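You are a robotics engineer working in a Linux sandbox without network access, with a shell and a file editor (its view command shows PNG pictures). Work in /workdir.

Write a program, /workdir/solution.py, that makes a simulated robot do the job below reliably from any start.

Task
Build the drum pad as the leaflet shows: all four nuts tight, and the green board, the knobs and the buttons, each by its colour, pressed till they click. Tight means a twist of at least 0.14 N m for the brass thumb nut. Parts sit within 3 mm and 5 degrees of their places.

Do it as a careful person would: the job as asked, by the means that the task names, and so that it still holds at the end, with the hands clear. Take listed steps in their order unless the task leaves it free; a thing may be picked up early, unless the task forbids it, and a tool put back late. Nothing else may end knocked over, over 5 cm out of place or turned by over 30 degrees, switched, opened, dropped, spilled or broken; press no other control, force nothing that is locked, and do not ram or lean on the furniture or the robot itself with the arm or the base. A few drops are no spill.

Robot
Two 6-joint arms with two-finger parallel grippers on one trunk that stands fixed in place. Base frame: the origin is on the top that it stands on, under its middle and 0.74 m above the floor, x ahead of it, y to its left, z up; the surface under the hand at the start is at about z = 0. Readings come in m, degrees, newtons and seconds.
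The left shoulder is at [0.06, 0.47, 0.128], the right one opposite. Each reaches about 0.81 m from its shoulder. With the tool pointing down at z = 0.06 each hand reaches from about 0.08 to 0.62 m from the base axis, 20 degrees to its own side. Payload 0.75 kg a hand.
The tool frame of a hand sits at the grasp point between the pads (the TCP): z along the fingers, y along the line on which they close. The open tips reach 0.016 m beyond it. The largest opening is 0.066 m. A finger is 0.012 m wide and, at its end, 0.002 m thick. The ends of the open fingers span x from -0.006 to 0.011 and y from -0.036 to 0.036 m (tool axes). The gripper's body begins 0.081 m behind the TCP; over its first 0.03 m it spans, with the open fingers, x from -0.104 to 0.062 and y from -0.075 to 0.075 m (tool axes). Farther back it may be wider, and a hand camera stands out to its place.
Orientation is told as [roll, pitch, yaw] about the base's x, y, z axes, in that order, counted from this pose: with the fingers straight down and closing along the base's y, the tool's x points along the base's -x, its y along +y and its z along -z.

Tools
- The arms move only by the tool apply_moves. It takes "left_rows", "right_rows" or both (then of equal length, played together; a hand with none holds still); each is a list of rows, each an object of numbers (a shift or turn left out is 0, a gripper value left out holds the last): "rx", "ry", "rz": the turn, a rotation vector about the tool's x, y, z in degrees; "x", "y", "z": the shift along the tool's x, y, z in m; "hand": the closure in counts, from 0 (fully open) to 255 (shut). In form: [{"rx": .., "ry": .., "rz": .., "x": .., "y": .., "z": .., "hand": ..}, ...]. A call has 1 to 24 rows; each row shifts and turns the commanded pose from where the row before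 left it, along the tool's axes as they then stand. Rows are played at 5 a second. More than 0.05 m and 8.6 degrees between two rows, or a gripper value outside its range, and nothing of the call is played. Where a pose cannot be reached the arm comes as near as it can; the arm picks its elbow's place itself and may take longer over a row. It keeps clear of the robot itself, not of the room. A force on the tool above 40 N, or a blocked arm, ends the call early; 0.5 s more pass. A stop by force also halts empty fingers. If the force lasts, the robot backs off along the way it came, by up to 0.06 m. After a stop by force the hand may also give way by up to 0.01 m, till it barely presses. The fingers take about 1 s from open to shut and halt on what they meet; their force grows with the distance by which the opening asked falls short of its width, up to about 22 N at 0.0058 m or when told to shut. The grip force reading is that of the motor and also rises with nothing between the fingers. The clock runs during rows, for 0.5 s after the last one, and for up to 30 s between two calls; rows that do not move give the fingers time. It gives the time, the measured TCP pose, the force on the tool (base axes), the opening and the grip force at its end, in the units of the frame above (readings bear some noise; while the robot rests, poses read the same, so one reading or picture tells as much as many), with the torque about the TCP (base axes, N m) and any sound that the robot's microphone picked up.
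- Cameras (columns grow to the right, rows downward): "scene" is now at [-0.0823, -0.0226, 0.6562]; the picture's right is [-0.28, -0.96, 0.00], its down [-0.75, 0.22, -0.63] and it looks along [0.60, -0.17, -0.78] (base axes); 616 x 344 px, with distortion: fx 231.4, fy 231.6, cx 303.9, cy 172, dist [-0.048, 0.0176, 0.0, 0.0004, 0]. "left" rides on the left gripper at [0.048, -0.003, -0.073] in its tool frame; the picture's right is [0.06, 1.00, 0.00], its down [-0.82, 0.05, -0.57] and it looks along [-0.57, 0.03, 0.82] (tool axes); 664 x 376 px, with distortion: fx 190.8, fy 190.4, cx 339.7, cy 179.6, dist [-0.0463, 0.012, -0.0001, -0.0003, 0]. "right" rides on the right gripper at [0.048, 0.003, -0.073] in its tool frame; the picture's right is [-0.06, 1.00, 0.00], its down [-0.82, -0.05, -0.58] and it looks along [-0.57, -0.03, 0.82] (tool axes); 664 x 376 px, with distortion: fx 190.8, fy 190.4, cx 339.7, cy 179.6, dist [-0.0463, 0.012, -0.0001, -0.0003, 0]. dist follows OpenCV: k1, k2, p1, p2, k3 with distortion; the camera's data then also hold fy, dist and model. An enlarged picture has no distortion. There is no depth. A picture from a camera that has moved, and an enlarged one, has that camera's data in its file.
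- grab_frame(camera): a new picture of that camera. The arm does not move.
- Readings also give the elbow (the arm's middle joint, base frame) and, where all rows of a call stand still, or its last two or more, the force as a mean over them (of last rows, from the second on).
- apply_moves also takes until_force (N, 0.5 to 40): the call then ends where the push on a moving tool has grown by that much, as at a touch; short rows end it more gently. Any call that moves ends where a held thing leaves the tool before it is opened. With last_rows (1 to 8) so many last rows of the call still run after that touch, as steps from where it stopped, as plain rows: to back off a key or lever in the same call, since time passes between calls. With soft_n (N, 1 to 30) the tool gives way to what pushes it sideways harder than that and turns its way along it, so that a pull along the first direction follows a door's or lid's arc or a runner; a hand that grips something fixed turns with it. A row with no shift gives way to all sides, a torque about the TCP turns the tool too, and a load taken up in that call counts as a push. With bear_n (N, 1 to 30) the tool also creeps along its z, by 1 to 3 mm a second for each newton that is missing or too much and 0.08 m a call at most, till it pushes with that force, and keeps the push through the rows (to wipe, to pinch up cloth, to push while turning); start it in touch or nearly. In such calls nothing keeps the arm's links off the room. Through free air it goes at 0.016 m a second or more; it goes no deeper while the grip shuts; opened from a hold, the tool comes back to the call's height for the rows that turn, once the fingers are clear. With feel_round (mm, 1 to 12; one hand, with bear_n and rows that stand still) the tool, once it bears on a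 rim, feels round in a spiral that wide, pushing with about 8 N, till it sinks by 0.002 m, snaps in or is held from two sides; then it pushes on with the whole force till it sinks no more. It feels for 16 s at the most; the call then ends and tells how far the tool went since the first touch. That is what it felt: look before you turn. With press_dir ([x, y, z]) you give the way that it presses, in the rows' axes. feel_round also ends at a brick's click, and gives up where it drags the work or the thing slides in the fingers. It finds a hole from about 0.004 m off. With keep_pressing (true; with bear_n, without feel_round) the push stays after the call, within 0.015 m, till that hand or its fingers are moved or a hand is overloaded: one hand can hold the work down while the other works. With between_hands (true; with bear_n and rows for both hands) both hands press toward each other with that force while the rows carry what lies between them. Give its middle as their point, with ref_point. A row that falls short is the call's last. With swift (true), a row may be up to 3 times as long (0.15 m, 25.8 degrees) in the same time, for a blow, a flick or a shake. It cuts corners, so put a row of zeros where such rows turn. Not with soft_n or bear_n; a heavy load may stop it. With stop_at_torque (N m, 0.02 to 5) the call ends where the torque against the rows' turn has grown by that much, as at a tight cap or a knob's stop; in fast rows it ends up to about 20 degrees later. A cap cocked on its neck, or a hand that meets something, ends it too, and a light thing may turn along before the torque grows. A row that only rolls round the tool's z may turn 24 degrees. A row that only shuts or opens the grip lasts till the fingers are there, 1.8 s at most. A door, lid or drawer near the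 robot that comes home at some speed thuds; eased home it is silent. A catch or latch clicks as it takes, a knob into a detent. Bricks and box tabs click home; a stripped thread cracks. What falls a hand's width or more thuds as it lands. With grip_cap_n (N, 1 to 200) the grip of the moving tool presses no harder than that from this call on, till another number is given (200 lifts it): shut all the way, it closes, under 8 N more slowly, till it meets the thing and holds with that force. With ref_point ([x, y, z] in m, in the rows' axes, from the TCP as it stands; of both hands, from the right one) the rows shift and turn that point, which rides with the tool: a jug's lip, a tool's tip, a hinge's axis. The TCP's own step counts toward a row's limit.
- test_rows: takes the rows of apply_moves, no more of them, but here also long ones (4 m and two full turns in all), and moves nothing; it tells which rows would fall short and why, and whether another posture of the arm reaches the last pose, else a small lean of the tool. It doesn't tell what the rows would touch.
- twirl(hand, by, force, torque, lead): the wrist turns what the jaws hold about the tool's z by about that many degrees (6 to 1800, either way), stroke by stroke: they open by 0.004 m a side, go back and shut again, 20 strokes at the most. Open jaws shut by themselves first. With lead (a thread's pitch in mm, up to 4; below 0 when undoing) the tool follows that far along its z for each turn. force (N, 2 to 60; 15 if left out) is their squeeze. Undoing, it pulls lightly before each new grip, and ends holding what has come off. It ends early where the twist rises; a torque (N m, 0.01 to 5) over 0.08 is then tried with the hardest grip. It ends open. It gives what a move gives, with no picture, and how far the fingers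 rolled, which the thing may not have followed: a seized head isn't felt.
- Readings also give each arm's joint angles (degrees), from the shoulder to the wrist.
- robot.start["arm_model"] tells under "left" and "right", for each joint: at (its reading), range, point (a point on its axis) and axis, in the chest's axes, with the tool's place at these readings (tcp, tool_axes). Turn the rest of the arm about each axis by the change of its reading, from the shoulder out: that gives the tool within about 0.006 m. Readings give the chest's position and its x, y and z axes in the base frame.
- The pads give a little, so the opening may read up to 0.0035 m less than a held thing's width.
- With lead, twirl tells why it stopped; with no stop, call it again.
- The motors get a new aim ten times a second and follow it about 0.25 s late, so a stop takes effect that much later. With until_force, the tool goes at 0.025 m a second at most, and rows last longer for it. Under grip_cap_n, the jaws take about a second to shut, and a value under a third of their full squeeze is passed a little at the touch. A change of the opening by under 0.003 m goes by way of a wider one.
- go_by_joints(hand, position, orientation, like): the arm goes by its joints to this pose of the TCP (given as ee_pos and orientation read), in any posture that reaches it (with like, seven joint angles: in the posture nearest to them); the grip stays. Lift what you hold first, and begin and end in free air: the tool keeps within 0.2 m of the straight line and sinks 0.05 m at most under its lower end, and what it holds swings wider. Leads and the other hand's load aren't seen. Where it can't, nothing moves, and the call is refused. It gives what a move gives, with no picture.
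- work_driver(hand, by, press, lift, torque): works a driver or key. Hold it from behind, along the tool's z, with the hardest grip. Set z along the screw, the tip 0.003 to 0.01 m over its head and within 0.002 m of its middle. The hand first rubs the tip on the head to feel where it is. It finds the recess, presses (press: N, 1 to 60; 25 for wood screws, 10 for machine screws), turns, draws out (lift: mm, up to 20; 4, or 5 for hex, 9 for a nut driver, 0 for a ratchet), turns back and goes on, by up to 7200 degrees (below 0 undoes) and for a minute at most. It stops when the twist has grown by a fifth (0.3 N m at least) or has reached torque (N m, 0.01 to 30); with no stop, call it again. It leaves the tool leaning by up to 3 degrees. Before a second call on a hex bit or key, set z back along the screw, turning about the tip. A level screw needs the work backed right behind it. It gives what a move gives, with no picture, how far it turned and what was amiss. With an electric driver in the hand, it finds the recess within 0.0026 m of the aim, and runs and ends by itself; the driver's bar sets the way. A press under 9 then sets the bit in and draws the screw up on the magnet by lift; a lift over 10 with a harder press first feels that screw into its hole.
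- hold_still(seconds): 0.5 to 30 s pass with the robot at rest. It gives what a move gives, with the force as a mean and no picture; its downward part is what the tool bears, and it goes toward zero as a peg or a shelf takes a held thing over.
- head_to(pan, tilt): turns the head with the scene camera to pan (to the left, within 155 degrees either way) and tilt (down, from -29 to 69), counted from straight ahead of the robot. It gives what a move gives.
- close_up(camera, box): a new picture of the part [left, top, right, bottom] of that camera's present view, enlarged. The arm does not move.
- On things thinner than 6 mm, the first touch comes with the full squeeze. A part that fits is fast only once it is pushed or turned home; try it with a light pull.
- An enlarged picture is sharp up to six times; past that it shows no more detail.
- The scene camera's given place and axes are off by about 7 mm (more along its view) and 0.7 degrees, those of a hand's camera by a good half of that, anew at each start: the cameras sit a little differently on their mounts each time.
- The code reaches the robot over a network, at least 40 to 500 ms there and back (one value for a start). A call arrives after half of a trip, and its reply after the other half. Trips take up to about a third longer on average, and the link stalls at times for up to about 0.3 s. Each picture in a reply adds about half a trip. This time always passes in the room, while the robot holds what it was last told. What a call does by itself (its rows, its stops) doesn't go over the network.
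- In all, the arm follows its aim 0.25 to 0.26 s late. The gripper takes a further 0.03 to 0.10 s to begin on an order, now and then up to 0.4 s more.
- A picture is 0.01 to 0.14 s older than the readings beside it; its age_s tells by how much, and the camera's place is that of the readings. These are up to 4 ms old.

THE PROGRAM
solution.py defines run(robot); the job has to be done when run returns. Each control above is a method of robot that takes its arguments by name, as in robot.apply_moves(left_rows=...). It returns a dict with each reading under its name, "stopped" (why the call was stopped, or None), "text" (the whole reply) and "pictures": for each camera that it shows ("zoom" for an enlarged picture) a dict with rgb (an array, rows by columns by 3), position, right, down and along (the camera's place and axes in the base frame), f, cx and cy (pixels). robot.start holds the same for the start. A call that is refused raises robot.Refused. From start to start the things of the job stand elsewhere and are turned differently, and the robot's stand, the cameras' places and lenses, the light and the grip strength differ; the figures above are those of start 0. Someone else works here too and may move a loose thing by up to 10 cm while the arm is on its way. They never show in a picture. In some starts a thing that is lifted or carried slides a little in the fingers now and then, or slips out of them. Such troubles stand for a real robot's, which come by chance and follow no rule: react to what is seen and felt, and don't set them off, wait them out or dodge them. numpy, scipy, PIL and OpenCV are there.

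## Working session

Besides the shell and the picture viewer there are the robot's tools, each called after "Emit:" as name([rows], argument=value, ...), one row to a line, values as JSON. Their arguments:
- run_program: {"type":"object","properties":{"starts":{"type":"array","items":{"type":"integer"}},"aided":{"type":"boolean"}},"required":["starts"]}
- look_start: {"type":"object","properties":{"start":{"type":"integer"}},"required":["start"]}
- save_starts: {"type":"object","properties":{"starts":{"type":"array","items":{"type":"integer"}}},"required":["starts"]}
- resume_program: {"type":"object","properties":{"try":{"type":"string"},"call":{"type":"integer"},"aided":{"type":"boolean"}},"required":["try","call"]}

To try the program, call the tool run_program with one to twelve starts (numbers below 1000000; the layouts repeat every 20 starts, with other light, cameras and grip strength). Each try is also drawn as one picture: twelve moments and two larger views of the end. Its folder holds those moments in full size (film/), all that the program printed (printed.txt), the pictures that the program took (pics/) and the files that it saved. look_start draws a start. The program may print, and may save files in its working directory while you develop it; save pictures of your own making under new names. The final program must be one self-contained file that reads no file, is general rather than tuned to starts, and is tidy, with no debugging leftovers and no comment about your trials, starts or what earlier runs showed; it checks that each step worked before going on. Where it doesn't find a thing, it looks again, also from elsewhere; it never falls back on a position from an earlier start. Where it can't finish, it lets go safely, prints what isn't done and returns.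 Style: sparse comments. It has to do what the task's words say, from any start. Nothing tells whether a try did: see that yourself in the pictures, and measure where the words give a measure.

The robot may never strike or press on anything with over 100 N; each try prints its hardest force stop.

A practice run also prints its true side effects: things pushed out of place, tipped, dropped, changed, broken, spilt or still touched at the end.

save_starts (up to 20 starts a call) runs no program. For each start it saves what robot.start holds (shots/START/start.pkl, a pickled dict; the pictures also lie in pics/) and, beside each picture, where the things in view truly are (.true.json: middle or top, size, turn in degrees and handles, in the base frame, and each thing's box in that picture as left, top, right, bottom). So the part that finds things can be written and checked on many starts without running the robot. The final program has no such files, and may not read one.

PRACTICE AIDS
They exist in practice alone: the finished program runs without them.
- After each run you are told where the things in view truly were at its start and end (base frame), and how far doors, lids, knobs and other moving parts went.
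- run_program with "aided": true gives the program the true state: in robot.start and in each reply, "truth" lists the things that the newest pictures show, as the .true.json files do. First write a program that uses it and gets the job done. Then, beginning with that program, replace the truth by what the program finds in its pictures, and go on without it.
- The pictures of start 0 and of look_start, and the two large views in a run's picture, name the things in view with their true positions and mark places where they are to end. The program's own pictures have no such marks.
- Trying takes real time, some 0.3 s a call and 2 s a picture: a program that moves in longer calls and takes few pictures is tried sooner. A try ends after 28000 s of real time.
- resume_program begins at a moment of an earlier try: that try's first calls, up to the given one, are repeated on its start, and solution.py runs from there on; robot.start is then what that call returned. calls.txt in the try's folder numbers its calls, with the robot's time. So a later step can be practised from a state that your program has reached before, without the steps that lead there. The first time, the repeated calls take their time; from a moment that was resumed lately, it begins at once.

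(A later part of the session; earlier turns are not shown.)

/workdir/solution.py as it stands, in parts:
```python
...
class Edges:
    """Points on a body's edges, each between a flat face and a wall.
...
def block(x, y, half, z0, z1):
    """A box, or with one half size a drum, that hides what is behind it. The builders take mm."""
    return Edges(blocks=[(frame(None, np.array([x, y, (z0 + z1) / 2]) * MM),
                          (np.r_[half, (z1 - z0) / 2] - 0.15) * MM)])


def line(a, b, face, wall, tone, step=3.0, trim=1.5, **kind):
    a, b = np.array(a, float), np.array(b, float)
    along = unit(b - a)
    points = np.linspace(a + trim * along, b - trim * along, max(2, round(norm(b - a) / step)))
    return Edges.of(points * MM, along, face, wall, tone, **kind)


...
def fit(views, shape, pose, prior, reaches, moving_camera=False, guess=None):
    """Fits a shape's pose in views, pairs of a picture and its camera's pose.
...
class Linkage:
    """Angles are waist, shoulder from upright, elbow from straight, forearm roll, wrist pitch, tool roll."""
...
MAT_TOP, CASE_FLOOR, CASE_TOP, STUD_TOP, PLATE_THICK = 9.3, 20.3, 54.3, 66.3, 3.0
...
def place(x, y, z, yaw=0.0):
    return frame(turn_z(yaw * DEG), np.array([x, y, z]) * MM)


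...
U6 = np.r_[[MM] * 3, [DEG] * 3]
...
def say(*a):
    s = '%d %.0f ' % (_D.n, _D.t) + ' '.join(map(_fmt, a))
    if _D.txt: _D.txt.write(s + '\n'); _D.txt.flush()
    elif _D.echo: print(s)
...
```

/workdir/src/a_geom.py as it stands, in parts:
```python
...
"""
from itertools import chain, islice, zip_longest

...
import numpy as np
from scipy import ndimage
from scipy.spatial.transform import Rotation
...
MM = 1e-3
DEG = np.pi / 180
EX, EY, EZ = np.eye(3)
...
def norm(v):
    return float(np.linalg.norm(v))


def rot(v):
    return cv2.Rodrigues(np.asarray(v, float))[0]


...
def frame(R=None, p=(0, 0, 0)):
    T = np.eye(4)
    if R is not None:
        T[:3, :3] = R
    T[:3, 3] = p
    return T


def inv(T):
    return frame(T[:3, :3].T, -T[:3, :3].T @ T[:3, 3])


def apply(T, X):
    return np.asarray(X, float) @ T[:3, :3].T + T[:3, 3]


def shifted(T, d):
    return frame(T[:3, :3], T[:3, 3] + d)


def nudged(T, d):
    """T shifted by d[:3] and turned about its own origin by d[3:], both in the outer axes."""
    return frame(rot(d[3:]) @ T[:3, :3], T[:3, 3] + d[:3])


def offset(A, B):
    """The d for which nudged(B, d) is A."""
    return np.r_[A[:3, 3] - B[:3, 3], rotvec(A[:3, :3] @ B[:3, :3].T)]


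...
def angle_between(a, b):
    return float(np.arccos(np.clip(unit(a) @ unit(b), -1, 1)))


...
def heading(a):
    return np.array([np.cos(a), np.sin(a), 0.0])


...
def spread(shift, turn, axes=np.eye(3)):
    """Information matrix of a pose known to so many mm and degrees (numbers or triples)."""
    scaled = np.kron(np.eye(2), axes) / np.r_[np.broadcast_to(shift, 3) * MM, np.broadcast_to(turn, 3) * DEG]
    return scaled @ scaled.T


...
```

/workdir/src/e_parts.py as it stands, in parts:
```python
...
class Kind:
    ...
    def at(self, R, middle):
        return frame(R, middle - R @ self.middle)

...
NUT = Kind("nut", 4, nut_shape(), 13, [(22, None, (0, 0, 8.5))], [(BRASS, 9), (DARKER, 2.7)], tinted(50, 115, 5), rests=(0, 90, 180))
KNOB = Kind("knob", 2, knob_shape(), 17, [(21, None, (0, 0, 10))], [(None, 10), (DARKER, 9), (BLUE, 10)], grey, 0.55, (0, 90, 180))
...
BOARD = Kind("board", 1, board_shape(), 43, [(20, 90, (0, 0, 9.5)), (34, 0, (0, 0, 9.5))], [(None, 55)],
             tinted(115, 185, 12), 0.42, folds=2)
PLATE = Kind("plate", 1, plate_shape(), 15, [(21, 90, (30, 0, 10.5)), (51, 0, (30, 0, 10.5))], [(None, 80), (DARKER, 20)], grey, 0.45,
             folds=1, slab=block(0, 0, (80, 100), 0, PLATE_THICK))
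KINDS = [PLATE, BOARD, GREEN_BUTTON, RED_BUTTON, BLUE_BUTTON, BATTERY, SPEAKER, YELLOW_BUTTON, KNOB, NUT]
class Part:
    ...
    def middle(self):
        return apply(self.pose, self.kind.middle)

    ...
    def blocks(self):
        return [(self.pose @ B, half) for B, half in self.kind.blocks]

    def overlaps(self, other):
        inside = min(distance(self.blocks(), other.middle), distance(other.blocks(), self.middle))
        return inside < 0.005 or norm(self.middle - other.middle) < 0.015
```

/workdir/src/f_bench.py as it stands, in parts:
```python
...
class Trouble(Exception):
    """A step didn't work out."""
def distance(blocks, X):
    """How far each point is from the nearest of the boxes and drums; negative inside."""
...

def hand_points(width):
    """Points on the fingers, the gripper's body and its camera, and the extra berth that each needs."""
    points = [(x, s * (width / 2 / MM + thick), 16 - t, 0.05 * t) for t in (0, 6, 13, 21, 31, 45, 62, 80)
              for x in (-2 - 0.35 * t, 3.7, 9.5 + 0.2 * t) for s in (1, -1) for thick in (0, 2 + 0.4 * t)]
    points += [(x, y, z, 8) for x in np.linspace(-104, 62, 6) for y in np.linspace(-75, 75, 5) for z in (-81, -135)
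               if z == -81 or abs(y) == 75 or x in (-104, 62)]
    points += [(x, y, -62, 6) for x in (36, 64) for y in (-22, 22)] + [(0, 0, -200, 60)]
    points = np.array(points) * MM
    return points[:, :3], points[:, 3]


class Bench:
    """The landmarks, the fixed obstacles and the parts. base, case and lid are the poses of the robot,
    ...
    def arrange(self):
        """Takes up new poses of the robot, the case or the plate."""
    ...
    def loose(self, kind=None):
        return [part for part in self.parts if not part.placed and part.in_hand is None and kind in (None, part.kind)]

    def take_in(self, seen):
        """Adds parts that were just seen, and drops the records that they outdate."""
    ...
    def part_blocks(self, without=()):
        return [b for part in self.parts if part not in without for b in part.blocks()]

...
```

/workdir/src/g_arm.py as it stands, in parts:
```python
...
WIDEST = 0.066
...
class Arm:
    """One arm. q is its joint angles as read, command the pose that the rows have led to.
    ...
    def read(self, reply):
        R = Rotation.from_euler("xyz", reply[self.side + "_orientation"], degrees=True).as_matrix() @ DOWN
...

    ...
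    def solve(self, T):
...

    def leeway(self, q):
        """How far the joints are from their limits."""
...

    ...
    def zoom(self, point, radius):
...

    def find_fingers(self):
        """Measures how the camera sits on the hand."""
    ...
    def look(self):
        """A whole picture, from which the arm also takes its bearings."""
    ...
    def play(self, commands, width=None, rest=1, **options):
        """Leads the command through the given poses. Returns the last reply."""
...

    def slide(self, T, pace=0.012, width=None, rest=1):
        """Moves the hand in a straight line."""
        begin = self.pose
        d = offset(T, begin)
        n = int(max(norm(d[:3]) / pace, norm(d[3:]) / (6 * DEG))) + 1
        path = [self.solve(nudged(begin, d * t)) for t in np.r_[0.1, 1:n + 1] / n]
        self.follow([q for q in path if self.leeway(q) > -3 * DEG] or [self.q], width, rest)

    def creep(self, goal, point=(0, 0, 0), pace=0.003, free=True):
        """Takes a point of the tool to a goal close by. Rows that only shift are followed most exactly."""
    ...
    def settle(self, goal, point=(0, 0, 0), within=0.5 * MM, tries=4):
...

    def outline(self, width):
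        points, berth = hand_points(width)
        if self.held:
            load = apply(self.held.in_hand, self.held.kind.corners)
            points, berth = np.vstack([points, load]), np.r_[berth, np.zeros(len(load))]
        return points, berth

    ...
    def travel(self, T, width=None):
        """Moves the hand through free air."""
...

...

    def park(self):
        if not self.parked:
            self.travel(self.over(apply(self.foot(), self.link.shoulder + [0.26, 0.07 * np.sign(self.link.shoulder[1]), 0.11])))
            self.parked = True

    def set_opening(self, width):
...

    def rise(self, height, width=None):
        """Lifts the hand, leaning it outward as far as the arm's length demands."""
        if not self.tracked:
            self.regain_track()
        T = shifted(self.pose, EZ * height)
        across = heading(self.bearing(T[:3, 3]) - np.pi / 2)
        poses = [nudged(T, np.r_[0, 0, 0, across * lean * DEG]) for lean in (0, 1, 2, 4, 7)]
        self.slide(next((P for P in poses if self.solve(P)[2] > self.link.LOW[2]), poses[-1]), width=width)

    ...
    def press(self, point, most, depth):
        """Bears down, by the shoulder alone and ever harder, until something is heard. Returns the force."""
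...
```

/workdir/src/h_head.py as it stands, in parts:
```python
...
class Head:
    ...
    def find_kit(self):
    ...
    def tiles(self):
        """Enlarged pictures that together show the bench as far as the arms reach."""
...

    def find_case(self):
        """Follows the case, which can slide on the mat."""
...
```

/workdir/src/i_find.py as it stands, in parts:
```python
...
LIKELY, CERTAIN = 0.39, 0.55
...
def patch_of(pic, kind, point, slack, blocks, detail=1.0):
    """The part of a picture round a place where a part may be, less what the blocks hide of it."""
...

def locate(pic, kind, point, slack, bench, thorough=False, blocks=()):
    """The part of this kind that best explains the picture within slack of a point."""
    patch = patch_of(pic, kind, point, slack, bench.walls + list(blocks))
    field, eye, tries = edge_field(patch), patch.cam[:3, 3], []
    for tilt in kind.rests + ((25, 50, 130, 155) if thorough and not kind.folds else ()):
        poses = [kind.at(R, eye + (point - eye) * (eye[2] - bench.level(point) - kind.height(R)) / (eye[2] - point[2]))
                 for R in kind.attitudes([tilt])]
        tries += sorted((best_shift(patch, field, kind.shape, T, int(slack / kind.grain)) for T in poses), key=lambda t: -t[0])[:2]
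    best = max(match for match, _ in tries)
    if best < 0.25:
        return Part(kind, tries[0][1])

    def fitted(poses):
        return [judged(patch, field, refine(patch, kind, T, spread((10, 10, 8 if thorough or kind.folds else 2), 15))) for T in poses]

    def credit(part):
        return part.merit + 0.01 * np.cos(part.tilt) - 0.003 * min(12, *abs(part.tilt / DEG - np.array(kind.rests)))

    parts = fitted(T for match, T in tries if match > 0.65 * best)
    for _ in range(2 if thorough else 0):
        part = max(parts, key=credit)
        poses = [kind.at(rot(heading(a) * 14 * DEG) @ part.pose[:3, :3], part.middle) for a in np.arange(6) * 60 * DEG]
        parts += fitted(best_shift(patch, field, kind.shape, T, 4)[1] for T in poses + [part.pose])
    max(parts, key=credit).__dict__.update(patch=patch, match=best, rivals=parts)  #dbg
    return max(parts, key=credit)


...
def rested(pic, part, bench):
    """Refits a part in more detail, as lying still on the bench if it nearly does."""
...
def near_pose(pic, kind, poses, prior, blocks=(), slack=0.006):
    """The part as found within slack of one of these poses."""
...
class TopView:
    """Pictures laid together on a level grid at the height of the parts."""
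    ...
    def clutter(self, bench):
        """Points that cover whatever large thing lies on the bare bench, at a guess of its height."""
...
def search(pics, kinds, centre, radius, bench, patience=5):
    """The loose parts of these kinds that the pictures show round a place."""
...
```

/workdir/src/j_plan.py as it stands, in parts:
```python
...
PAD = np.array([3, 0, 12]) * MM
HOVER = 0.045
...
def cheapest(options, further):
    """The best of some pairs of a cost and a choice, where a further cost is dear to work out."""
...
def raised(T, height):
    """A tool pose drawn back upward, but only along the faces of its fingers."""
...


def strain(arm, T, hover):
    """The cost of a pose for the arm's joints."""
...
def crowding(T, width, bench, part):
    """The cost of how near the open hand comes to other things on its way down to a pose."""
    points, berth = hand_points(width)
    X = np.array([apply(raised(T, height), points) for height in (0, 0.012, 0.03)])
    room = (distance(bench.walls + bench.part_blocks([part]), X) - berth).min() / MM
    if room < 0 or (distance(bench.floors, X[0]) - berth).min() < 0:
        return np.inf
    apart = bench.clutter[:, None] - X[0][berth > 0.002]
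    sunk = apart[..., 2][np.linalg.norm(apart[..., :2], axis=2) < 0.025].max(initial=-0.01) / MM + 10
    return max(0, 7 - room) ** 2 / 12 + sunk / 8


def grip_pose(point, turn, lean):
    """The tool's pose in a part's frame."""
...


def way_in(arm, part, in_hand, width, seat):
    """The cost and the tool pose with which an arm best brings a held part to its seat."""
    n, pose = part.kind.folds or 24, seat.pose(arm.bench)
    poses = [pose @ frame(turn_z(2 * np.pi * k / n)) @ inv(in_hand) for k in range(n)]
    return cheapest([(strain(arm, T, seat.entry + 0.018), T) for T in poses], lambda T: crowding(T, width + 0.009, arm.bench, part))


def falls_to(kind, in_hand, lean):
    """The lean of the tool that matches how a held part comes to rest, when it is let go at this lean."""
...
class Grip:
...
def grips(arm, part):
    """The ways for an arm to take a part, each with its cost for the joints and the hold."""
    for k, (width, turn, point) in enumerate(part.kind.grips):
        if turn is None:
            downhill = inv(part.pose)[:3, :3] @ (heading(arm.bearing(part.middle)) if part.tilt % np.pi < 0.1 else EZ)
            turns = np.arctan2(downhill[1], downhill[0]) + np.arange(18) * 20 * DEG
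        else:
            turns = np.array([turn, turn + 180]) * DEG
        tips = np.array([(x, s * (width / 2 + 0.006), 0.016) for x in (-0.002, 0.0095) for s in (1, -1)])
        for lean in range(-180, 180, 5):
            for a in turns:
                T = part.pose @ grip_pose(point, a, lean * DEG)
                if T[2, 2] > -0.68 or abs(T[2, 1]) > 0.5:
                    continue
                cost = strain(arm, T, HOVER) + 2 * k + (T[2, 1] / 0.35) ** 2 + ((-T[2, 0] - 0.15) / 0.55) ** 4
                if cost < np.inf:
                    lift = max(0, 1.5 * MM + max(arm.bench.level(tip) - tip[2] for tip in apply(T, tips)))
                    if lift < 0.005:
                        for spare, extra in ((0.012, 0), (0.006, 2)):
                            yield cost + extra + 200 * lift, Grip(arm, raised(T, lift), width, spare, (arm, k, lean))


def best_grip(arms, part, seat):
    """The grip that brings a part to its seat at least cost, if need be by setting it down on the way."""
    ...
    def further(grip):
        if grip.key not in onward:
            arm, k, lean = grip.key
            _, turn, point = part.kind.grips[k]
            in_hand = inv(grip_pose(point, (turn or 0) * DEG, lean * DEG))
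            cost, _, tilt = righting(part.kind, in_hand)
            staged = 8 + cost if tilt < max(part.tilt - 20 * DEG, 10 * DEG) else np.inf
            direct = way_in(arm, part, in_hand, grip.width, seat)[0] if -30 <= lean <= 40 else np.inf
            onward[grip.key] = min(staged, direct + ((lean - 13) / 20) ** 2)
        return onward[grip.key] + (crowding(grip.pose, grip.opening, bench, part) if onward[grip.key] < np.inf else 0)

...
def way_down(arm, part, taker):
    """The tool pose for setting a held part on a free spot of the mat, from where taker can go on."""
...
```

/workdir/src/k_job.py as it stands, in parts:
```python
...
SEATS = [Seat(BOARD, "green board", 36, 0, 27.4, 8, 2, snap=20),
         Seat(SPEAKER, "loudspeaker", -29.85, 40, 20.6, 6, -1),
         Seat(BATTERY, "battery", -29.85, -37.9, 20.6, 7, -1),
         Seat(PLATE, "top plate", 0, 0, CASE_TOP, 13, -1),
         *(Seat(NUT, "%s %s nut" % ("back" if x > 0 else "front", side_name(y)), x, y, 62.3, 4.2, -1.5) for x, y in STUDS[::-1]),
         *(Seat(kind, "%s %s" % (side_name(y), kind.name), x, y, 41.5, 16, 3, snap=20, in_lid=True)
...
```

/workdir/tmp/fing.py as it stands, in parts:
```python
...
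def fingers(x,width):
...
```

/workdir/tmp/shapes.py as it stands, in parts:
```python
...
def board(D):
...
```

View /workdir/tmp/a.png

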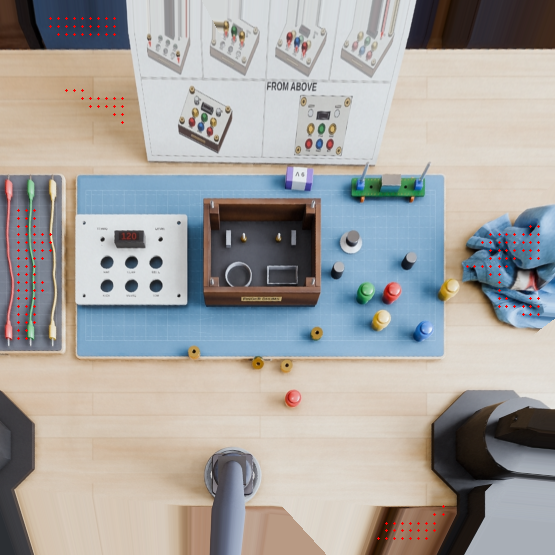

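```bash
cd /workdir; python3 - <<'E'
s=open('src/j_plan.py').read()
s=s.replace("    room = (distance(bench.walls + bench.part_blocks([part]), X) - berth).min() / MM\n","    blocks = [b for b in bench.walls + bench.part_blocks([part]) if b is not bench.floors[-1]]\n    room = (distance(within(blocks, X, 0.02), X) - berth).min() / MM\n")
s=s.replace("    n, pose = part.kind.folds or 24, seat.pose(arm.bench)\n","    n, pose = part.kind.folds or 24, shifted(seat.pose(arm.bench), EZ * seat.drop)\n")
s=s.replace("Grip(arm, raised(T, lift), width, spare, (arm, k, lean))","Grip(arm, raised(T, lift), width, spare, (arm, k, lean, a * bool(part.kind.folds)))")
s=s.replace('''            arm, k, lean = grip.key
            _, turn, point = part.kind.grips[k]
            in_hand = inv(grip_pose(point, (turn or 0) * DEG, lean * DEG))''','''            arm, k, lean, turn = grip.key
            in_hand = inv(grip_pose(part.kind.grips[k][2], turn, lean * DEG))''')
s=s.replace("        for lean in range(-180, 180, 5):\n","        points, berth = hand_points(width)\n        for lean in range(-180, 180, 5):\n")
s=s.replace("                    if lift < 0.005:\n","                    if lift < 0.005 and distance(part.blocks(), apply(T, points[berth > 0.002])).min() > 0.008:\n")
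open('src/j_plan.py','w').write(s)
s=open('src/f_bench.py').read()
s=s.replace("def hand_points(","""def within(blocks, X, margin):
    \"\"\"Those of the blocks that may come within a margin of the points.\"\"\"
    apart = spatial.distance.cdist([B[:3, 3] for B, _ in blocks], X.reshape(-1, 3)).min(1)
    return [b for b, d in zip(blocks, apart) if d < b[1].sum() + margin]


@cache
def hand_points(""")
open('src/f_bench.py','w').write(s)
s=open('src/a_geom.py').read()
s=s.replace("from itertools","from functools import cache\nfrom itertools").replace("from scipy import ndimage","from scipy import ndimage, spatial")
open('src/a_geom.py','w').write(s)
s=open('src/e_parts.py').read()
s=s.replace(", (51, 0, (30, 0, 10.5))]","]")
open('src/e_parts.py','w').write(s)
s=open('src/i_find.py').read()
s=s.replace('''def locate(pic, kind, point, slack, bench, thorough=False, blocks=()):
    """The part of this kind that best explains the picture within slack of a point."""
    patch = patch_of(pic, kind, point, slack, bench.walls + list(blocks))''','''def locate(pic, kind, point, slack, bench, known=None):
    """The part of this kind that best explains the picture within slack of a point.

    A known part is sought more thoroughly, and is more readily taken to lie as it did.
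    """
    patch = patch_of(pic, kind, point, slack, bench.walls + (bench.part_blocks([known]) if known else []))''')
s=s.replace("if thorough and not kind.folds","if known and not kind.folds").replace("8 if thorough or kind.folds","8 if known or kind.folds").replace("2 if thorough else 0","2 if known else 0")
s=s.replace('''        return part.merit + 0.01 * np.cos(part.tilt) - 0.003''','''        same = bool(known and known.examined and angle_between(part.pose[:3, 2], known.pose[:3, 2]) < 20 * DEG)
        return part.merit + 0.04 * same + 0.01 * np.cos(part.tilt) - 0.003''')
open('src/i_find.py','w').write(s)
s=open('src/g_arm.py').read()
s=s.replace('''    def slide(self, T, pace=0.012, width=None, rest=1):
        """Moves the hand in a straight line."""
        begin = self.pose
        d = offset(T, begin)
        n = int(max(norm(d[:3]) / pace, norm(d[3:]) / (6 * DEG))) + 1
        path = [self.solve(nudged(begin, d * t)) for t in np.r_[0.1, 1:n + 1] / n]
''','''    def slide(self, *poses, pace=0.012, width=None, rest=1):
        """Moves the hand in straight lines."""
        path = []
        for begin, T in zip((self.pose, *poses), poses):
            d = offset(T, begin)
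            n = int(max(norm(d[:3]) / pace, norm(d[3:]) / (6 * DEG))) + 1
            path += [self.solve(nudged(begin, d * t)) for t in np.r_[0.1, 1:n + 1][bool(path):] / n]
''')
s=s.replace('''    def park(self):''','''    def view(self, point, height=0.06, lean=15):
        """Brings the hand over a point, leaning outward at least so much."""
        poses = [self.over(point + EZ * height, a * DEG) for a in range(lean, 50, 5)]
        poses = [T for T in poses if self.leeway(self.solve(T)) > 8 * DEG]
        if poses:
            self.travel(poses[0], WIDEST)
        return bool(poses)

    def calibrate(self):
        inward = -np.sign(self.link.shoulder[1])
        for x, y in ((-0.12, -0.15), (-0.2, -0.22), (0, -0.2)):
            self.travel(self.over(np.array([x, y * inward, 0.17])), WIDEST)
            if self.find_fingers():
                break
        for x, y, z, lean, turn in ((-30, -30, 150, 14, 0), (-50, -100, 120, 0, 50), (0, 0, 120, 30, 0), (-20, -110, 120, 0, -50),
                                    (-60, -80, 190, 10, 0), (-90, -40, 150, 5, 20), (-30, -90, 140, 10, -20)):
            if len(self.sightings) < 4:
                self.travel(self.over(np.array([x, y * inward, z]) * MM, lean * DEG, turn * inward * DEG))
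                self.look()
        if len(self.sightings) < 2:
            raise Trouble("the %s hand's camera doesn't find the case" % self.side)
        self.calibrated = True

    def park(self):''')
s=s.replace('''    def rise(self''','''    def let_go(self, spare=0.01):
        self.set_opening(min(self.width + spare, WIDEST))
        if self.held:
            self.held.in_hand = self.held = None

    def rise(self''')
open('src/g_arm.py','w').write(s)
s=open('src/h_head.py').read()
s+='''
    def find_plate(self, pose, hand=None):
        """Where the plate is, given its height. hand is the pose of a tool that hides some of it."""
        cover = Edges() if hand is None else (block(-21, 0, (92, 82), -190, -72) + block(-8, 0, (32, 50), -80, 16)).at(inv(pose) @ hand)
        pic = self.zoom(pose[:3, 3], 0.1)
        found = fit([(pic, pic.cam)], PLATE.shape + cover, pose, spread((4, 4, 0.01), (0.01, 0.01, 2)), [8, 5, 3, 2, 1.5])
        say("head plate", found.share, found.count, offset(found.pose, pose) / U6)  #dbg
        return found.pose if found.share > 0.5 and found.count > 60 else pose
'''
open('src/h_head.py','w').write(s)
E
cat >> src/k_job.py <<'E'
PECKS = [np.zeros(3)] * 2 + [heading(a * DEG) * r * MM for r, a in ((1.2, 0), (1.2, 180), (1.2, 90), (1.2, 270), (2.2, 45), (2.2, 225))]


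class Job:
    """filled tells which part is in which seat; clicked holds the seats whose parts were heard to snap in."""

    def __init__(self, robot):
        self.bench = Bench([Linkage(robot.start, side).shoulder for side in ("left", "right")])
        self.arms = [Arm(robot, side, self.bench) for side in ("left", "right")]
        self.head = Head(robot, self.bench)
        self.filled, self.clicked, self.done, self.blanks = {}, set(), [], []

    def use(self, arm):
        for other in self.arms:
            if other is not arm:
                other.park()
        return arm

    def nearest_arm(self, point):
        return min(self.arms, key=lambda arm: norm(arm.shoulder - point))

    # Finding the parts.

    def prepare(self):
        if self.head.whole is None:
            self.use(None)
            self.head.find_kit()
            self.take_stock()
        for arm in self.arms:
            if not arm.calibrated:
                self.use(arm).calibrate()

    def note(self, pics, kinds, centre, radius, least=LIKELY, patience=5):
        """Records the loose parts in some pictures, but no doubtful one where a close look found nothing."""
        seen = search(pics, kinds, centre * [1, 1, 0] + 0.02 * EZ, radius, self.bench, patience)
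        seen = [part for part in seen if part.merit > (CERTAIN if any(map(part.overlaps, self.blanks)) else least)]
        say("note", *["%s %.2f %s %d," % (p.kind.name, p.merit, (p.middle / MM).round(), p.tilt / DEG) for p in seen if not any(p.kind is o.kind and p.overlaps(o) for o in self.bench.parts)])  #dbg
        self.bench.take_in(seen)

    def wanted(self):
        return [kind for kind in KINDS if any(seat.kind is kind and seat not in self.filled for seat in SEATS)]

    def take_stock(self):
        self.use(None)
        self.head.find_case()
        pics, centre = self.head.tiles(), apply(self.bench.base, (0.31, -0.03, 0.02))
        self.bench.clutter = TopView(pics, centre, 0.55).clutter(self.bench)
        self.note(pics, self.wanted(), centre, 0.52)

    def choose(self, seat):
        """A loose part for a seat. If none is known, the head and then the hands look for one."""
        kind, bench = seat.kind, self.bench
        if not bench.loose(kind):
            self.take_stock()
        for x, y in ((0.11, -0.08), (0, -0.03), (0.1, -0.3), (-0.08, -0.36), (-0.22, -0.14), (0.11, 0.1), (-0.03, 0.3), (-0.22, 0.14)):
            spot = np.array([x, y, 0.02])
            arm = self.nearest_arm(spot)
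            if not bench.loose(kind) and self.use(arm).view(spot, 0.1, -15):
                self.note([arm.look()], [kind], spot, 0.22)
        if not bench.loose(kind):
            raise Trouble("no %s was found" % kind.name)
        shoulder = self.nearest_arm(seat.place[:3, 3]).shoulder
        return min(bench.loose(kind), key=lambda part: norm(part.middle - shoulder) + part.failures)

    def examine(self, arm, part):
        """Takes a close look at a part and at what lies round it. Tells whether it is there."""
        bench, kind = self.bench, part.kind
        whole = arm.look()
        pic = arm.zoom(part.middle, kind.radius + 0.018)
        seen = locate(pic, kind, part.middle, 0.016, bench, part)
        there = seen.merit > (0.48 if kind.folds else LIKELY)
        if there:
            part.pose, part.examined = rested(pic, seen, bench), True
            self.note([whole], [k for k in self.wanted() if k is not PLATE], part.middle, 0.075, CERTAIN, 0)
        else:
            bench.parts.remove(part)
            self.blanks.append(part)
            self.note([whole], [kind], part.middle, 0.16, 0.48)
        say("examine", kind.name, seen.merit, part.middle / MM, part.tilt / DEG, versus(part, pic), whole.sure)  #dbg
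        return there

    # Picking up and setting down.

    def approach(self, part, seat):
        """Brings a hand over a part. Returns the grip, or None if the part has gone."""
        grip = best_grip(self.arms, part, seat) if part.examined or part.tilt < 15 * DEG else None
        for attempt in range(4):
            if grip:
                arm = self.use(grip.arm)
                arm.travel(raised(grip.pose, HOVER), min(grip.width + 0.03, WIDEST))
            else:
                arm = self.use(self.nearest_arm(part.middle))
                if attempt or not arm.view(part.middle):
                    break
            if not self.examine(arm, part):
                return None
            grip = best_grip(self.arms, part, seat)
            if grip and grip.arm is arm:
                d = offset(raised(grip.pose, HOVER), arm.pose)
                if norm(d[:3]) < 0.025 and norm(d[3:]) < 12 * DEG:
                    return grip
        raise Trouble("the %s can't be reached" % part.kind.name)

    def grasp(self, grip, part):
        arm, T = grip.arm, grip.pose
        arm.slide(raised(T, 0.03), raised(T, 0.002), width=grip.opening, rest=2)
        arm.settle(T[:3, 3], within=0.8 * MM, tries=2)
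        arm.set_opening(0)
        say("closed", arm.width / MM, offset(arm.pose, T) / U6)  #dbg
        if abs(arm.width + MM - grip.width) > 0.003:
            raise Trouble("the fingers missed the %s" % part.kind.name)
        meant, got = inv(T) @ part.pose, inv(arm.pose) @ part.pose
        part.in_hand, arm.held = nudged(meant, offset(got, meant) * [1, 0, 1, 0, 1, 0]), part
        arm.slide(raised(arm.pose, 0.04))
        self.check_hold(arm)

    def check_hold(self, arm):
        """Measures how the part sits in the fingers."""
        part, kind, axes = arm.held, arm.held.kind, arm.pose[:3, :3]
        if arm.width < 0.008:
            raise Trouble("the %s slipped out" % kind.name)
        pic = arm.zoom(part.middle, kind.radius + 0.008)
        poses = [kind.at(rot(axes[:, 1] * a * DEG) @ part.pose[:3, :3], part.middle) for a in (0, -12, 12)]
        firm = near_pose(pic, kind, poses[:1], spread((2, 0.7, 2), 2 if kind.folds else 0.7, axes), slack=0.008)
        swung = near_pose(pic, kind, poses, spread((2, 0.7, 2), (1.5, 8, 1.5), axes), slack=0.008)
        seen = swung if swung.merit > firm.merit + 0.05 else firm
        say("hold", firm.merit, swung.merit, offset(inv(arm.pose) @ seen.pose, part.in_hand) / U6, apply(inv(arm.pose) @ seen.pose, kind.grips[0][2]) / MM, arm.width / MM, versus(seen, pic))  #dbg
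        if seen.merit < 0.3:
            raise Trouble("the %s sits badly in the fingers" % kind.name)
        part.pose, part.in_hand = seen.pose, inv(arm.pose) @ seen.pose

    def set_down(self, arm, taker):
        part = arm.held
        T = way_down(arm, part, taker)
        arm.travel(raised(T, 0.035))
        arm.look()
        pose = T @ part.in_hand
        T = shifted(T, EZ * (MAT_TOP * MM - apply(pose, part.kind.corners)[:, 2].min()))
        arm.slide(raised(T, 0.003), pace=0.008, rest=2)
        arm.creep(apply(arm.pose, PAD) * [1, 1, 0] + EZ * (apply(T, PAD)[2] - 0.5 * MM), PAD, free=False)
        lean = -np.arcsin(T[2, 0])
        R = rot(T[:3, 1] * (lean - falls_to(part.kind, part.in_hand, lean))) @ part.pose[:3, :3]
        arm.let_go(0.014)
        part.pose = part.kind.at(R, part.middle)
        arm.slide(raised(arm.pose, HOVER))

    def fetch(self, seat):
        """Returns an arm that holds a part for the seat, and the tool's pose there."""
        part = None
        for _ in range(10):
            if part not in self.bench.loose():
                part = self.choose(seat)
            part.failures += 1
            grip = self.approach(part, seat)
            if grip:
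                self.grasp(grip, part)
                cost, T = way_in(grip.arm, part, part.in_hand, grip.width, seat)
                say("way in", cost, T is not None and grip.arm.solve(T) / DEG)  #dbg
                if cost < DETOUR + 2:
                    return grip.arm, T
                self.set_down(grip.arm, self.nearest_arm(seat.place[:3, 3]))
        raise Trouble("the %s couldn't be taken the right way up" % seat.kind.name)

    # Fitting a part.

    def aim(self, arm, seat, target):
        """Holds the part just over its guides. Returns the target as this arm reckons it."""
        part, over = arm.held, EZ * (seat.entry + 0.0045)
        arm.look()
        self.check_hold(arm)
        arm.slide(shifted(target, over) @ inv(part.in_hand), pace=0.006, rest=2)
        if seat.kind is PLATE:
            target = part.pose @ inv(self.head.find_plate(part.pose, arm.pose)) @ target
            for _ in range(4):
                yaw = offset(target, part.pose)[5]
                if abs(yaw) > 0.1 * DEG:
                    arm.play([nudged(arm.command, np.r_[0, 0, 0, EZ * (yaw + np.sign(yaw) * 0.08 * DEG)])], rest=2)
        if part.tilt > 5 * DEG:
            raise Trouble("the %s can't be held level" % seat.kind.name)
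        return target[:3, 3]

    def insert(self, arm, T, seat):
        """Lowers the held part into its seat. Where it meets a rim, it is lifted and aimed anew."""
        part = arm.held
        target, hover = T @ part.in_hand, EZ * (seat.entry + 0.016)
        if seat.kind is NUT and part.middle[0] < -0.08 and target[0, 3] > 0:
            arm.travel(shifted(T, hover + [-0.15, 0.02 * np.sign(target[1, 3]), 0]))  # round the open holes
        arm.travel(shifted(T, hover))
        for k, peck in enumerate(PECKS):
            goal, foot = self.aim(arm, seat, target) + peck, part.in_hand[:3, 3]
            arm.settle(goal + EZ * (seat.entry + 1.5 * MM), foot, 0.4 * MM)
            say("aimed", offset(part.pose, target) / U6, versus(part, arm.zoom(part.middle, part.kind.radius + 0.01)))  #dbg
            heights = np.linspace(seat.entry + MM, seat.drop, 2 + int((seat.entry - seat.drop) / 0.0055))[1:]
            for height in heights:
                arm.creep(goal + EZ * height, foot, free=False)
                say("  at", (part.pose[:3, 3] - goal) / MM, height / MM, arm.force)  #dbg
                if part.pose[2, 3] - goal[2] > height + 0.004:
                    break
            if part.pose[2, 3] - goal[2] < (max(seat.drop, 0) + seat.entry) / 2 + 0.5 * MM:
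                break
            arm.slide(shifted(arm.pose, EZ * 0.014), pace=0.006)
        else:
            raise Trouble("the %s doesn't go in" % seat.label)
        arm.let_go()
        arm.rise(0.035)
        self.check_seat(arm, part, seat, target)

    def check_seat(self, arm, part, seat, target):
        bench, kind = self.bench, seat.kind
        pic = arm.zoom(part.middle, kind.radius + 0.012)
        seen = near_pose(pic, kind, [target], spread(3, 4), bench.walls + bench.part_blocks([part]) if kind is not PLATE else [])
        d = offset(seen.pose, target)
        say("seated", seen.merit, d / U6, versus(seen, pic))  #dbg
        self.hear(seat)
        if seat not in self.clicked and (seen.merit < 0.3 or norm(d[:2]) > 0.0035 or d[2] > max(0.6 * seat.entry, 0.0035)
                                         or seen.tilt > (10 if seat.snap or kind is NUT else 4.5) * DEG):
            part.examined = False
            raise Trouble("the %s isn't in its place" % seat.label)
        self.filled[seat], part.placed, part.pose = part, True, target
        if kind is PLATE:
            bench.parts.remove(part)
            bench.lid = target
            bench.arrange()
            self.use(None)
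            bench.lid = self.head.find_plate(target)
            bench.arrange()

    def hear(self, seat):
        """Books the sounds so far. What pops under a shaft or a knob is the board."""
        for sound in self.bench.sounds:
            if "snap" in sound and seat.snap:
                self.clicked.add(seat)
            elif "pop" in sound:
                self.clicked.discard(seat if seat.in_lid else SEATS[0])
        self.bench.sounds.clear()

    def press_home(self, seat):
        """Presses on the part's top with the shut fingertips till it clicks."""
        part = self.filled[seat]
        top = seat.pose(self.bench)[:3, 3] + EZ * (0.0142 if seat.kind is BOARD else 2 * seat.kind.middle[2])
        options = []
        for arm in self.arms:
            for lean in range(0, 25, 3):
                tip = np.array([3.5 + min(lean, 5), 0, 16]) * MM
                T = arm.over(top, lean * DEG) @ frame(None, -tip)
                options.append((strain(arm, T, 0.03) + (lean / (8 if seat.kind is KNOB else 16)) ** 2 + arm.parked, (arm, T, tip)))
        _, choice = cheapest(options, lambda choice: crowding(choice[1], 0, self.bench, part))
        if choice is None:
            raise Trouble("the %s can't be reached" % seat.label)
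        arm, T, tip = choice
        self.use(arm).travel(shifted(T, EZ * 0.028), 0)
        arm.look()
        arm.slide(shifted(T, EZ * 0.007), pace=0.008, rest=2)
        arm.settle(top + EZ * 0.004, tip, MM)
        arm.press(tip, seat.snap, 0.013)
        arm.rise(0.03)
        self.hear(seat)
        if seat not in self.clicked:
            raise Trouble("the %s didn't click" % seat.label)

    def screw(self, seat):
        arm = self.use(self.nearest_arm(seat.place[:3, 3]))
        Wrench(arm, self.filled[seat], seat.pose(self.bench)[:3, 3]).tighten()

    def fill(self, seat):
        self.prepare()
        if seat not in self.filled:
            self.insert(*self.fetch(seat), seat)
        checkpoint(self, "placed " + seat.label)  #dbg
        if seat.snap and seat not in self.clicked:
            self.press_home(seat)
        if seat.kind is NUT:
            self.screw(seat)

    def recover(self):
        """Empties the hands, takes them away and looks at the whole bench."""
        for arm in self.arms:
            if arm.held and arm.width < 0.008:
                self.bench.parts.remove(arm.held)
                arm.held = None
            if arm.held:
                arm.rise(0.025)
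                self.set_down(arm, arm)
            elif not arm.parked:
                arm.let_go()
                arm.rise(0.04)
        if self.head.whole is not None:
            self.take_stock()

    def build(self):
        for seat in SEATS:
            for attempt in range(7):
                if seat not in self.done:
                    checkpoint(self, "%s %d" % (seat.label, attempt))  #dbg
                    try:
                        if attempt:
                            self.recover()
                        self.fill(seat)
                        self.done.append(seat)
                    except Trouble as trouble:
                        say("TROUBLE", trouble)  #dbg
                        print("%s: %s" % (seat.label, trouble))
                    self.hear(seat)
            if seat not in self.done:
                self.recover()
                break
        self.use(None)

    def left_to_do(self):
        return [seat.label for seat in SEATS if seat not in self.done or seat.snap and seat not in self.clicked]


def run(robot):
    job = Job(robot)
    job = resumed(job, robot)  #dbg
    try:
        job.build()
    except (Trouble, robot.Refused) as trouble:
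        print("Stopped:", trouble)
    left = job.left_to_do()
    print("Not done: " + ", ".join(left) if left else "The drum pad is built.")
E
git -C /workdir status 2>/dev/null | head -1; ls runs/017_start14; sed -n '/^def run/,$p' runs/014_start14/solution.py | head -40; grep -v creep runs/014_start14/say.txt | cut -c1-170 | head -70
```

```text
calls.txt
film
film.png
log.pkl
pics
printed.txt
say.txt
solution.py
def run(robot):
    A,tr=restore(robot,lambda Lg:218)
    import dev;Lg=dev.Log('012_start14');A.read(Lg.calls[18][2]);A.command=dict(Lg.of('move'))[18]['command']
    def show(r,*a):
        say(*a,'nut in tool',apply(inv(A.pose),(-.065,-.085,.066))/MM,A.q[5]/DEG,'lag %.2f'%((A.link.angles(A.command)-A.q)[5]/DEG),'twist %.3f'%A.twist,A.width/MM,r['right_grip_force'],A.force,*tr('nut')[0][:2],tr('plate')[0][1])
    def roll(d,pre=None,step=23.9,rest=3,**k):
        n=int(abs(d)/step)+1
        rows=([{'hand':closure(pre)}] if pre is not None else [])+[{'rz':d/n}]*n+[{'x':0}]*rest
        r=A.call('apply_moves',right_rows=rows,**k);A.command=A.command@frame(turn_z(d*DEG));show(r,'roll',d)
        return r['stopped']
    roll(320,0,grip_cap_n=12);roll(-220,.031)
    A.look();A.settle(np.array([-.065,-.085,.066]),np.array([4,0,9.5])*MM)
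    roll(40,0,grip_cap_n=200);A.zoom(np.array([-.065,-.085,.066]),.02)
    for i in range(3):show(A.call('hold_still',seconds=1.5),'hold')
    for i in range(30):
        roll(4,rest=0)
        if i%6==5:show(A.call('hold_still',seconds=1.5),'hold');A.zoom(np.array([-.065,-.085,.066]),.02)

_run=run
def run(robot):
    t0=_tm.time()
    try:_run(Spy(robot))
    finally:print("sim %.0f real %.0f cpu %.0f calls %d"%(_D.t,_tm.time()-t0,_tm.process_time(),_D.n))
1 376 roll 320 nut in tool [0.2 -2.4 8.1] 159.46 lag 0.49 twist 0.093 20.90 11.80 [2.1 4.7 -0.2] [-65.0 -85.0 65.0] 161.00 -90.00
2 380 roll -220 nut in tool [-3.0 -2.1 8.1] -60.01 lag -0.04 twist -0.050 31.00 0.10 [0.2 -0.9 -0.7] [-65.0 -85.0 65.0] 161.00 -90.00
3 380 look right 1.68 0.80 120.92 [1.2 -0.9 0.3 -0.0 0.5 -0.0] True
6 386 roll 40 nut in tool [4.7 -0.5 8.5] -19.48 lag 0.49 twist 0.094 20.60 25.20 [1.7 0.8 -0.7] [-65.0 -85.0 65.0] 126.00 -90.00
8 388 hold nut in tool [4.7 -0.5 8.5] -19.35 lag 0.36 twist 0.033 20.60 25.30 [1.6 0.9 0.0] [-65.0 -85.0 65.0] 126.00 -90.00
9 390 hold nut in tool [4.7 -0.5 8.5] -19.35 lag 0.36 twist 0.061 20.60 25.00 [2.5 1.9 -0.4] [-65.0 -85.0 65.0] 126.00 -90.00
10 393 hold nut in tool [4.7 -0.5 8.5] -19.35 lag 0.36 twist 0.024 20.60 24.90 [1.8 0.6 0.1] [-65.0 -85.0 65.0] 126.00 -90.00
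11 394 roll 4 nut in tool [4.7 -0.5 8.5] -15.67 lag 0.67 twist 0.084 20.60 25.10 [4.5 5.1 0.8] [-65.0 -85.0 65.0] 122.00 -90.00
12 394 roll 4 nut in tool [4.5 -0.6 8.3] -11.50 lag 0.51 twist 0.122 20.60 24.50 [3.3 1.3 -0.4] [-65.0 -85.0 65.0] 118.00 -90.00
13 396 roll 4 nut in tool [4.5 -0.7 8.3] -7.17 lag 0.18 twist 0.143 20.60 24.60 [1.7 0.1 -0.4] [-65.0 -85.0 65.0] 114.00 -90.00
14 396 roll 4 nut in tool [4.8 -0.7 8.4] -3.51 lag 0.52 twist 0.084 20.50 25.20 [5.2 2.7 1.8] [-65.0 -85.0 65.0] 111.00 -90.00
15 398 roll 4 nut in tool [4.8 -0.7 8.4] 0.14 lag 0.87 twist 0.123 20.50 24.80 [4.6 6.0 0.5] [-65.0 -85.0 65.0] 107.00 -90.00
16 398 roll 4 nut in tool [4.9 -0.7 8.4] 4.72 lag 0.28 twist 0.078 20.50 25.30 [2.9 1.1 0.2] [-65.0 -85.0 65.0] 103.00 -90.00
17 401 hold nut in tool [4.9 -0.8 8.4] 4.73 lag 0.27 twist 0.107 20.50 24.50 [2.6 1.0 0.4] [-65.0 -85.0 65.0] 103.00 -90.00
19 402 roll 4 nut in tool [5.0 -0.8 8.4] 8.17 lag 0.84 twist 0.119 20.50 25.10 [5.9 5.4 2.2] [-65.0 -85.0 65.0] 99.00 -90.00
20 403 roll 4 nut in tool [5.0 -0.9 8.3] 12.72 lag 0.29 twist 0.098 20.50 24.90 [5.9 4.7 3.0] [-65.0 -85.0 65.0] 95.00 -90.00
21 404 roll 4 nut in tool [5.0 -1.1 8.4] 16.35 lag 0.66 twist 0.108 20.50 25.30 [3.9 2.0 0.2] [-65.0 -85.0 65.0] 91.00 -90.00
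22 405 roll 4 nut in tool [5.0 -1.2 8.4] 20.38 lag 0.63 twist 0.076 20.50 24.70 [4.5 0.3 0.9] [-65.0 -85.0 65.0] 87.00 -90.00
23 406 roll 4 nut in tool [5.0 -1.3 8.3] 24.33 lag 0.68 twist 0.126 20.50 25.10 [3.8 -1.5 -0.2] [-65.0 -85.0 65.0] 84.00 -90.00
24 407 roll 4 nut in tool [5.0 -1.2 8.2] 28.45 lag 0.56 twist 0.113 20.60 24.40 [5.6 2.2 1.6] [-65.0 -85.0 65.0] 79.00 -90.00
25 409 hold nut in tool [4.9 -1.3 8.2] 28.56 lag 0.45 twist 0.097 20.60 24.90 [4.6 3.1 1.8] [-65.0 -85.0 65.0] 79.00 -90.00
27 410 roll 4 nut in tool [4.9 -1.3 8.2] 32.19 lag 0.82 twist 0.177 20.60 24.80 [3.2 0.0 -0.4] [-65.0 -85.0 65.0] 76.00 -90.00
28 411 roll 4 nut in tool [5.0 -1.5 8.3] 36.56 lag 0.45 twist 0.136 20.60 24.90 [4.8 2.1 2.5] [-65.0 -85.0 65.0] 72.00 -90.00
29 412 roll 4 nut in tool [5.0 -1.5 8.3] 40.26 lag 0.75 twist 0.160 20.60 24.60 [1.2 -4.1 -0.4] [-65.0 -85.0 65.0] 68.00 -90.00
30 413 roll 4 nut in tool [5.0 -1.6 8.4] 44.65 lag 0.35 twist 0.109 20.60 25.00 [2.4 -2.2 0.2] [-65.0 -85.0 64.0] 64.00 -90.00
31 414 roll 4 nut in tool [5.0 -1.7 8.4] 48.34 lag 0.67 twist 0.191 20.60 24.60 [4.1 0.5 0.8] [-65.0 -85.0 64.0] 60.00 -90.00
32 415 roll 4 nut in tool [5.1 -1.7 8.5] 52.53 lag 0.48 twist 0.188 20.60 25.60 [4.2 0.1 1.0] [-65.0 -85.0 64.0] 56.00 -90.00
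33 418 hold nut in tool [5.1 -1.8 8.5] 52.83 lag 0.18 twist 0.116 20.60 25.10 [5.6 1.4 1.9] [-65.0 -85.0 64.0] 56.00 -90.00
35 419 roll 4 nut in tool [5.0 -1.9 8.4] 56.16 lag 0.85 twist 0.206 20.60 24.60 [2.8 -2.1 0.3] [-65.0 -85.0 64.0] 53.00 -90.00
36 420 roll 4 nut in tool [5.0 -2.0 8.4] 60.33 lag 0.67 twist 0.200 20.60 25.40 [4.8 1.3 3.4] [-66.0 -85.0 64.0] 49.00 -90.00
37 421 roll 4 nut in tool [4.9 -2.2 8.4] 64.34 lag 0.67 twist 0.170 20.60 24.40 [5.1 -0.2 3.3] [-66.0 -85.0 64.0] 45.00 -90.00
38 422 roll 4 nut in tool [4.8 -2.3 8.4] 68.26 lag 0.75 twist 0.231 20.60 25.10 [2.5 -2.5 1.7] [-66.0 -85.0 64.0] 42.00 -90.00
39 423 roll 4 nut in tool [4.5 -2.2 8.4] 72.31 lag 0.70 twist 0.297 20.60 24.80 [0.7 -3.9 1.8] [-66.0 -85.0 64.0] 39.00 -90.00
40 424 roll 4 nut in tool [4.0 -2.3 8.5] 76.24 lag 0.77 twist 0.326 20.80 24.80 [1.0 -4.2 0.5] [-66.0 -85.0 64.0] 39.00 -90.00
41 426 hold nut in tool [4.0 -2.5 8.6] 76.64 lag 0.37 twist 0.155 20.80 25.00 [1.7 -3.2 0.7] [-66.0 -85.0 64.0] 38.00 -90.00
43 428 roll 4 nut in tool [3.9 -2.5 8.7] 80.22 lag 0.79 twist 0.222 20.80 25.30 [0.9 -4.5 1.7] [-66.0 -85.0 64.0] 35.00 -90.00
44 428 roll 4 nut in tool [3.8 -2.6 8.7] 84.22 lag 0.78 twist 0.230 20.80 25.20 [0.5 -6.3 0.5] [-66.0 -85.0 64.0] 31.00 -90.00
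45 429 roll 4 nut in tool [3.7 -2.8 8.7] 87.97 lag 1.04 twist 0.317 20.80 25.20 [2.0 -2.6 6.1] [-66.0 -85.0 64.0] 27.00 -90.00
46 431 roll 4 nut in tool [3.4 -2.8 8.5] 92.17 lag 0.84 twist 0.284 20.90 25.20 [2.9 -2.4 5.7] [-66.0 -85.0 64.0] 24.00 -90.00
47 432 roll 4 nut in tool [3.0 -2.8 8.5] 95.99 lag 1.01 twist 0.314 21.00 25.30 [1.3 -2.6 4.2] [-66.0 -85.0 64.0] 22.00 -90.00
48 432 roll 4 nut in tool [2.3 -2.6 8.4] 100.31 lag 0.70 twist 0.248 21.10 25.00 [2.0 -0.7 3.0] [-66.0 -85.0 64.0] 21.00 -90.00
49 435 hold nut in tool [2.2 -2.6 8.4] 100.51 lag 0.50 twist 0.122 21.00 25.20 [2.7 -1.7 3.4] [-66.0 -85.0 64.0] 21.00 -90.00
```

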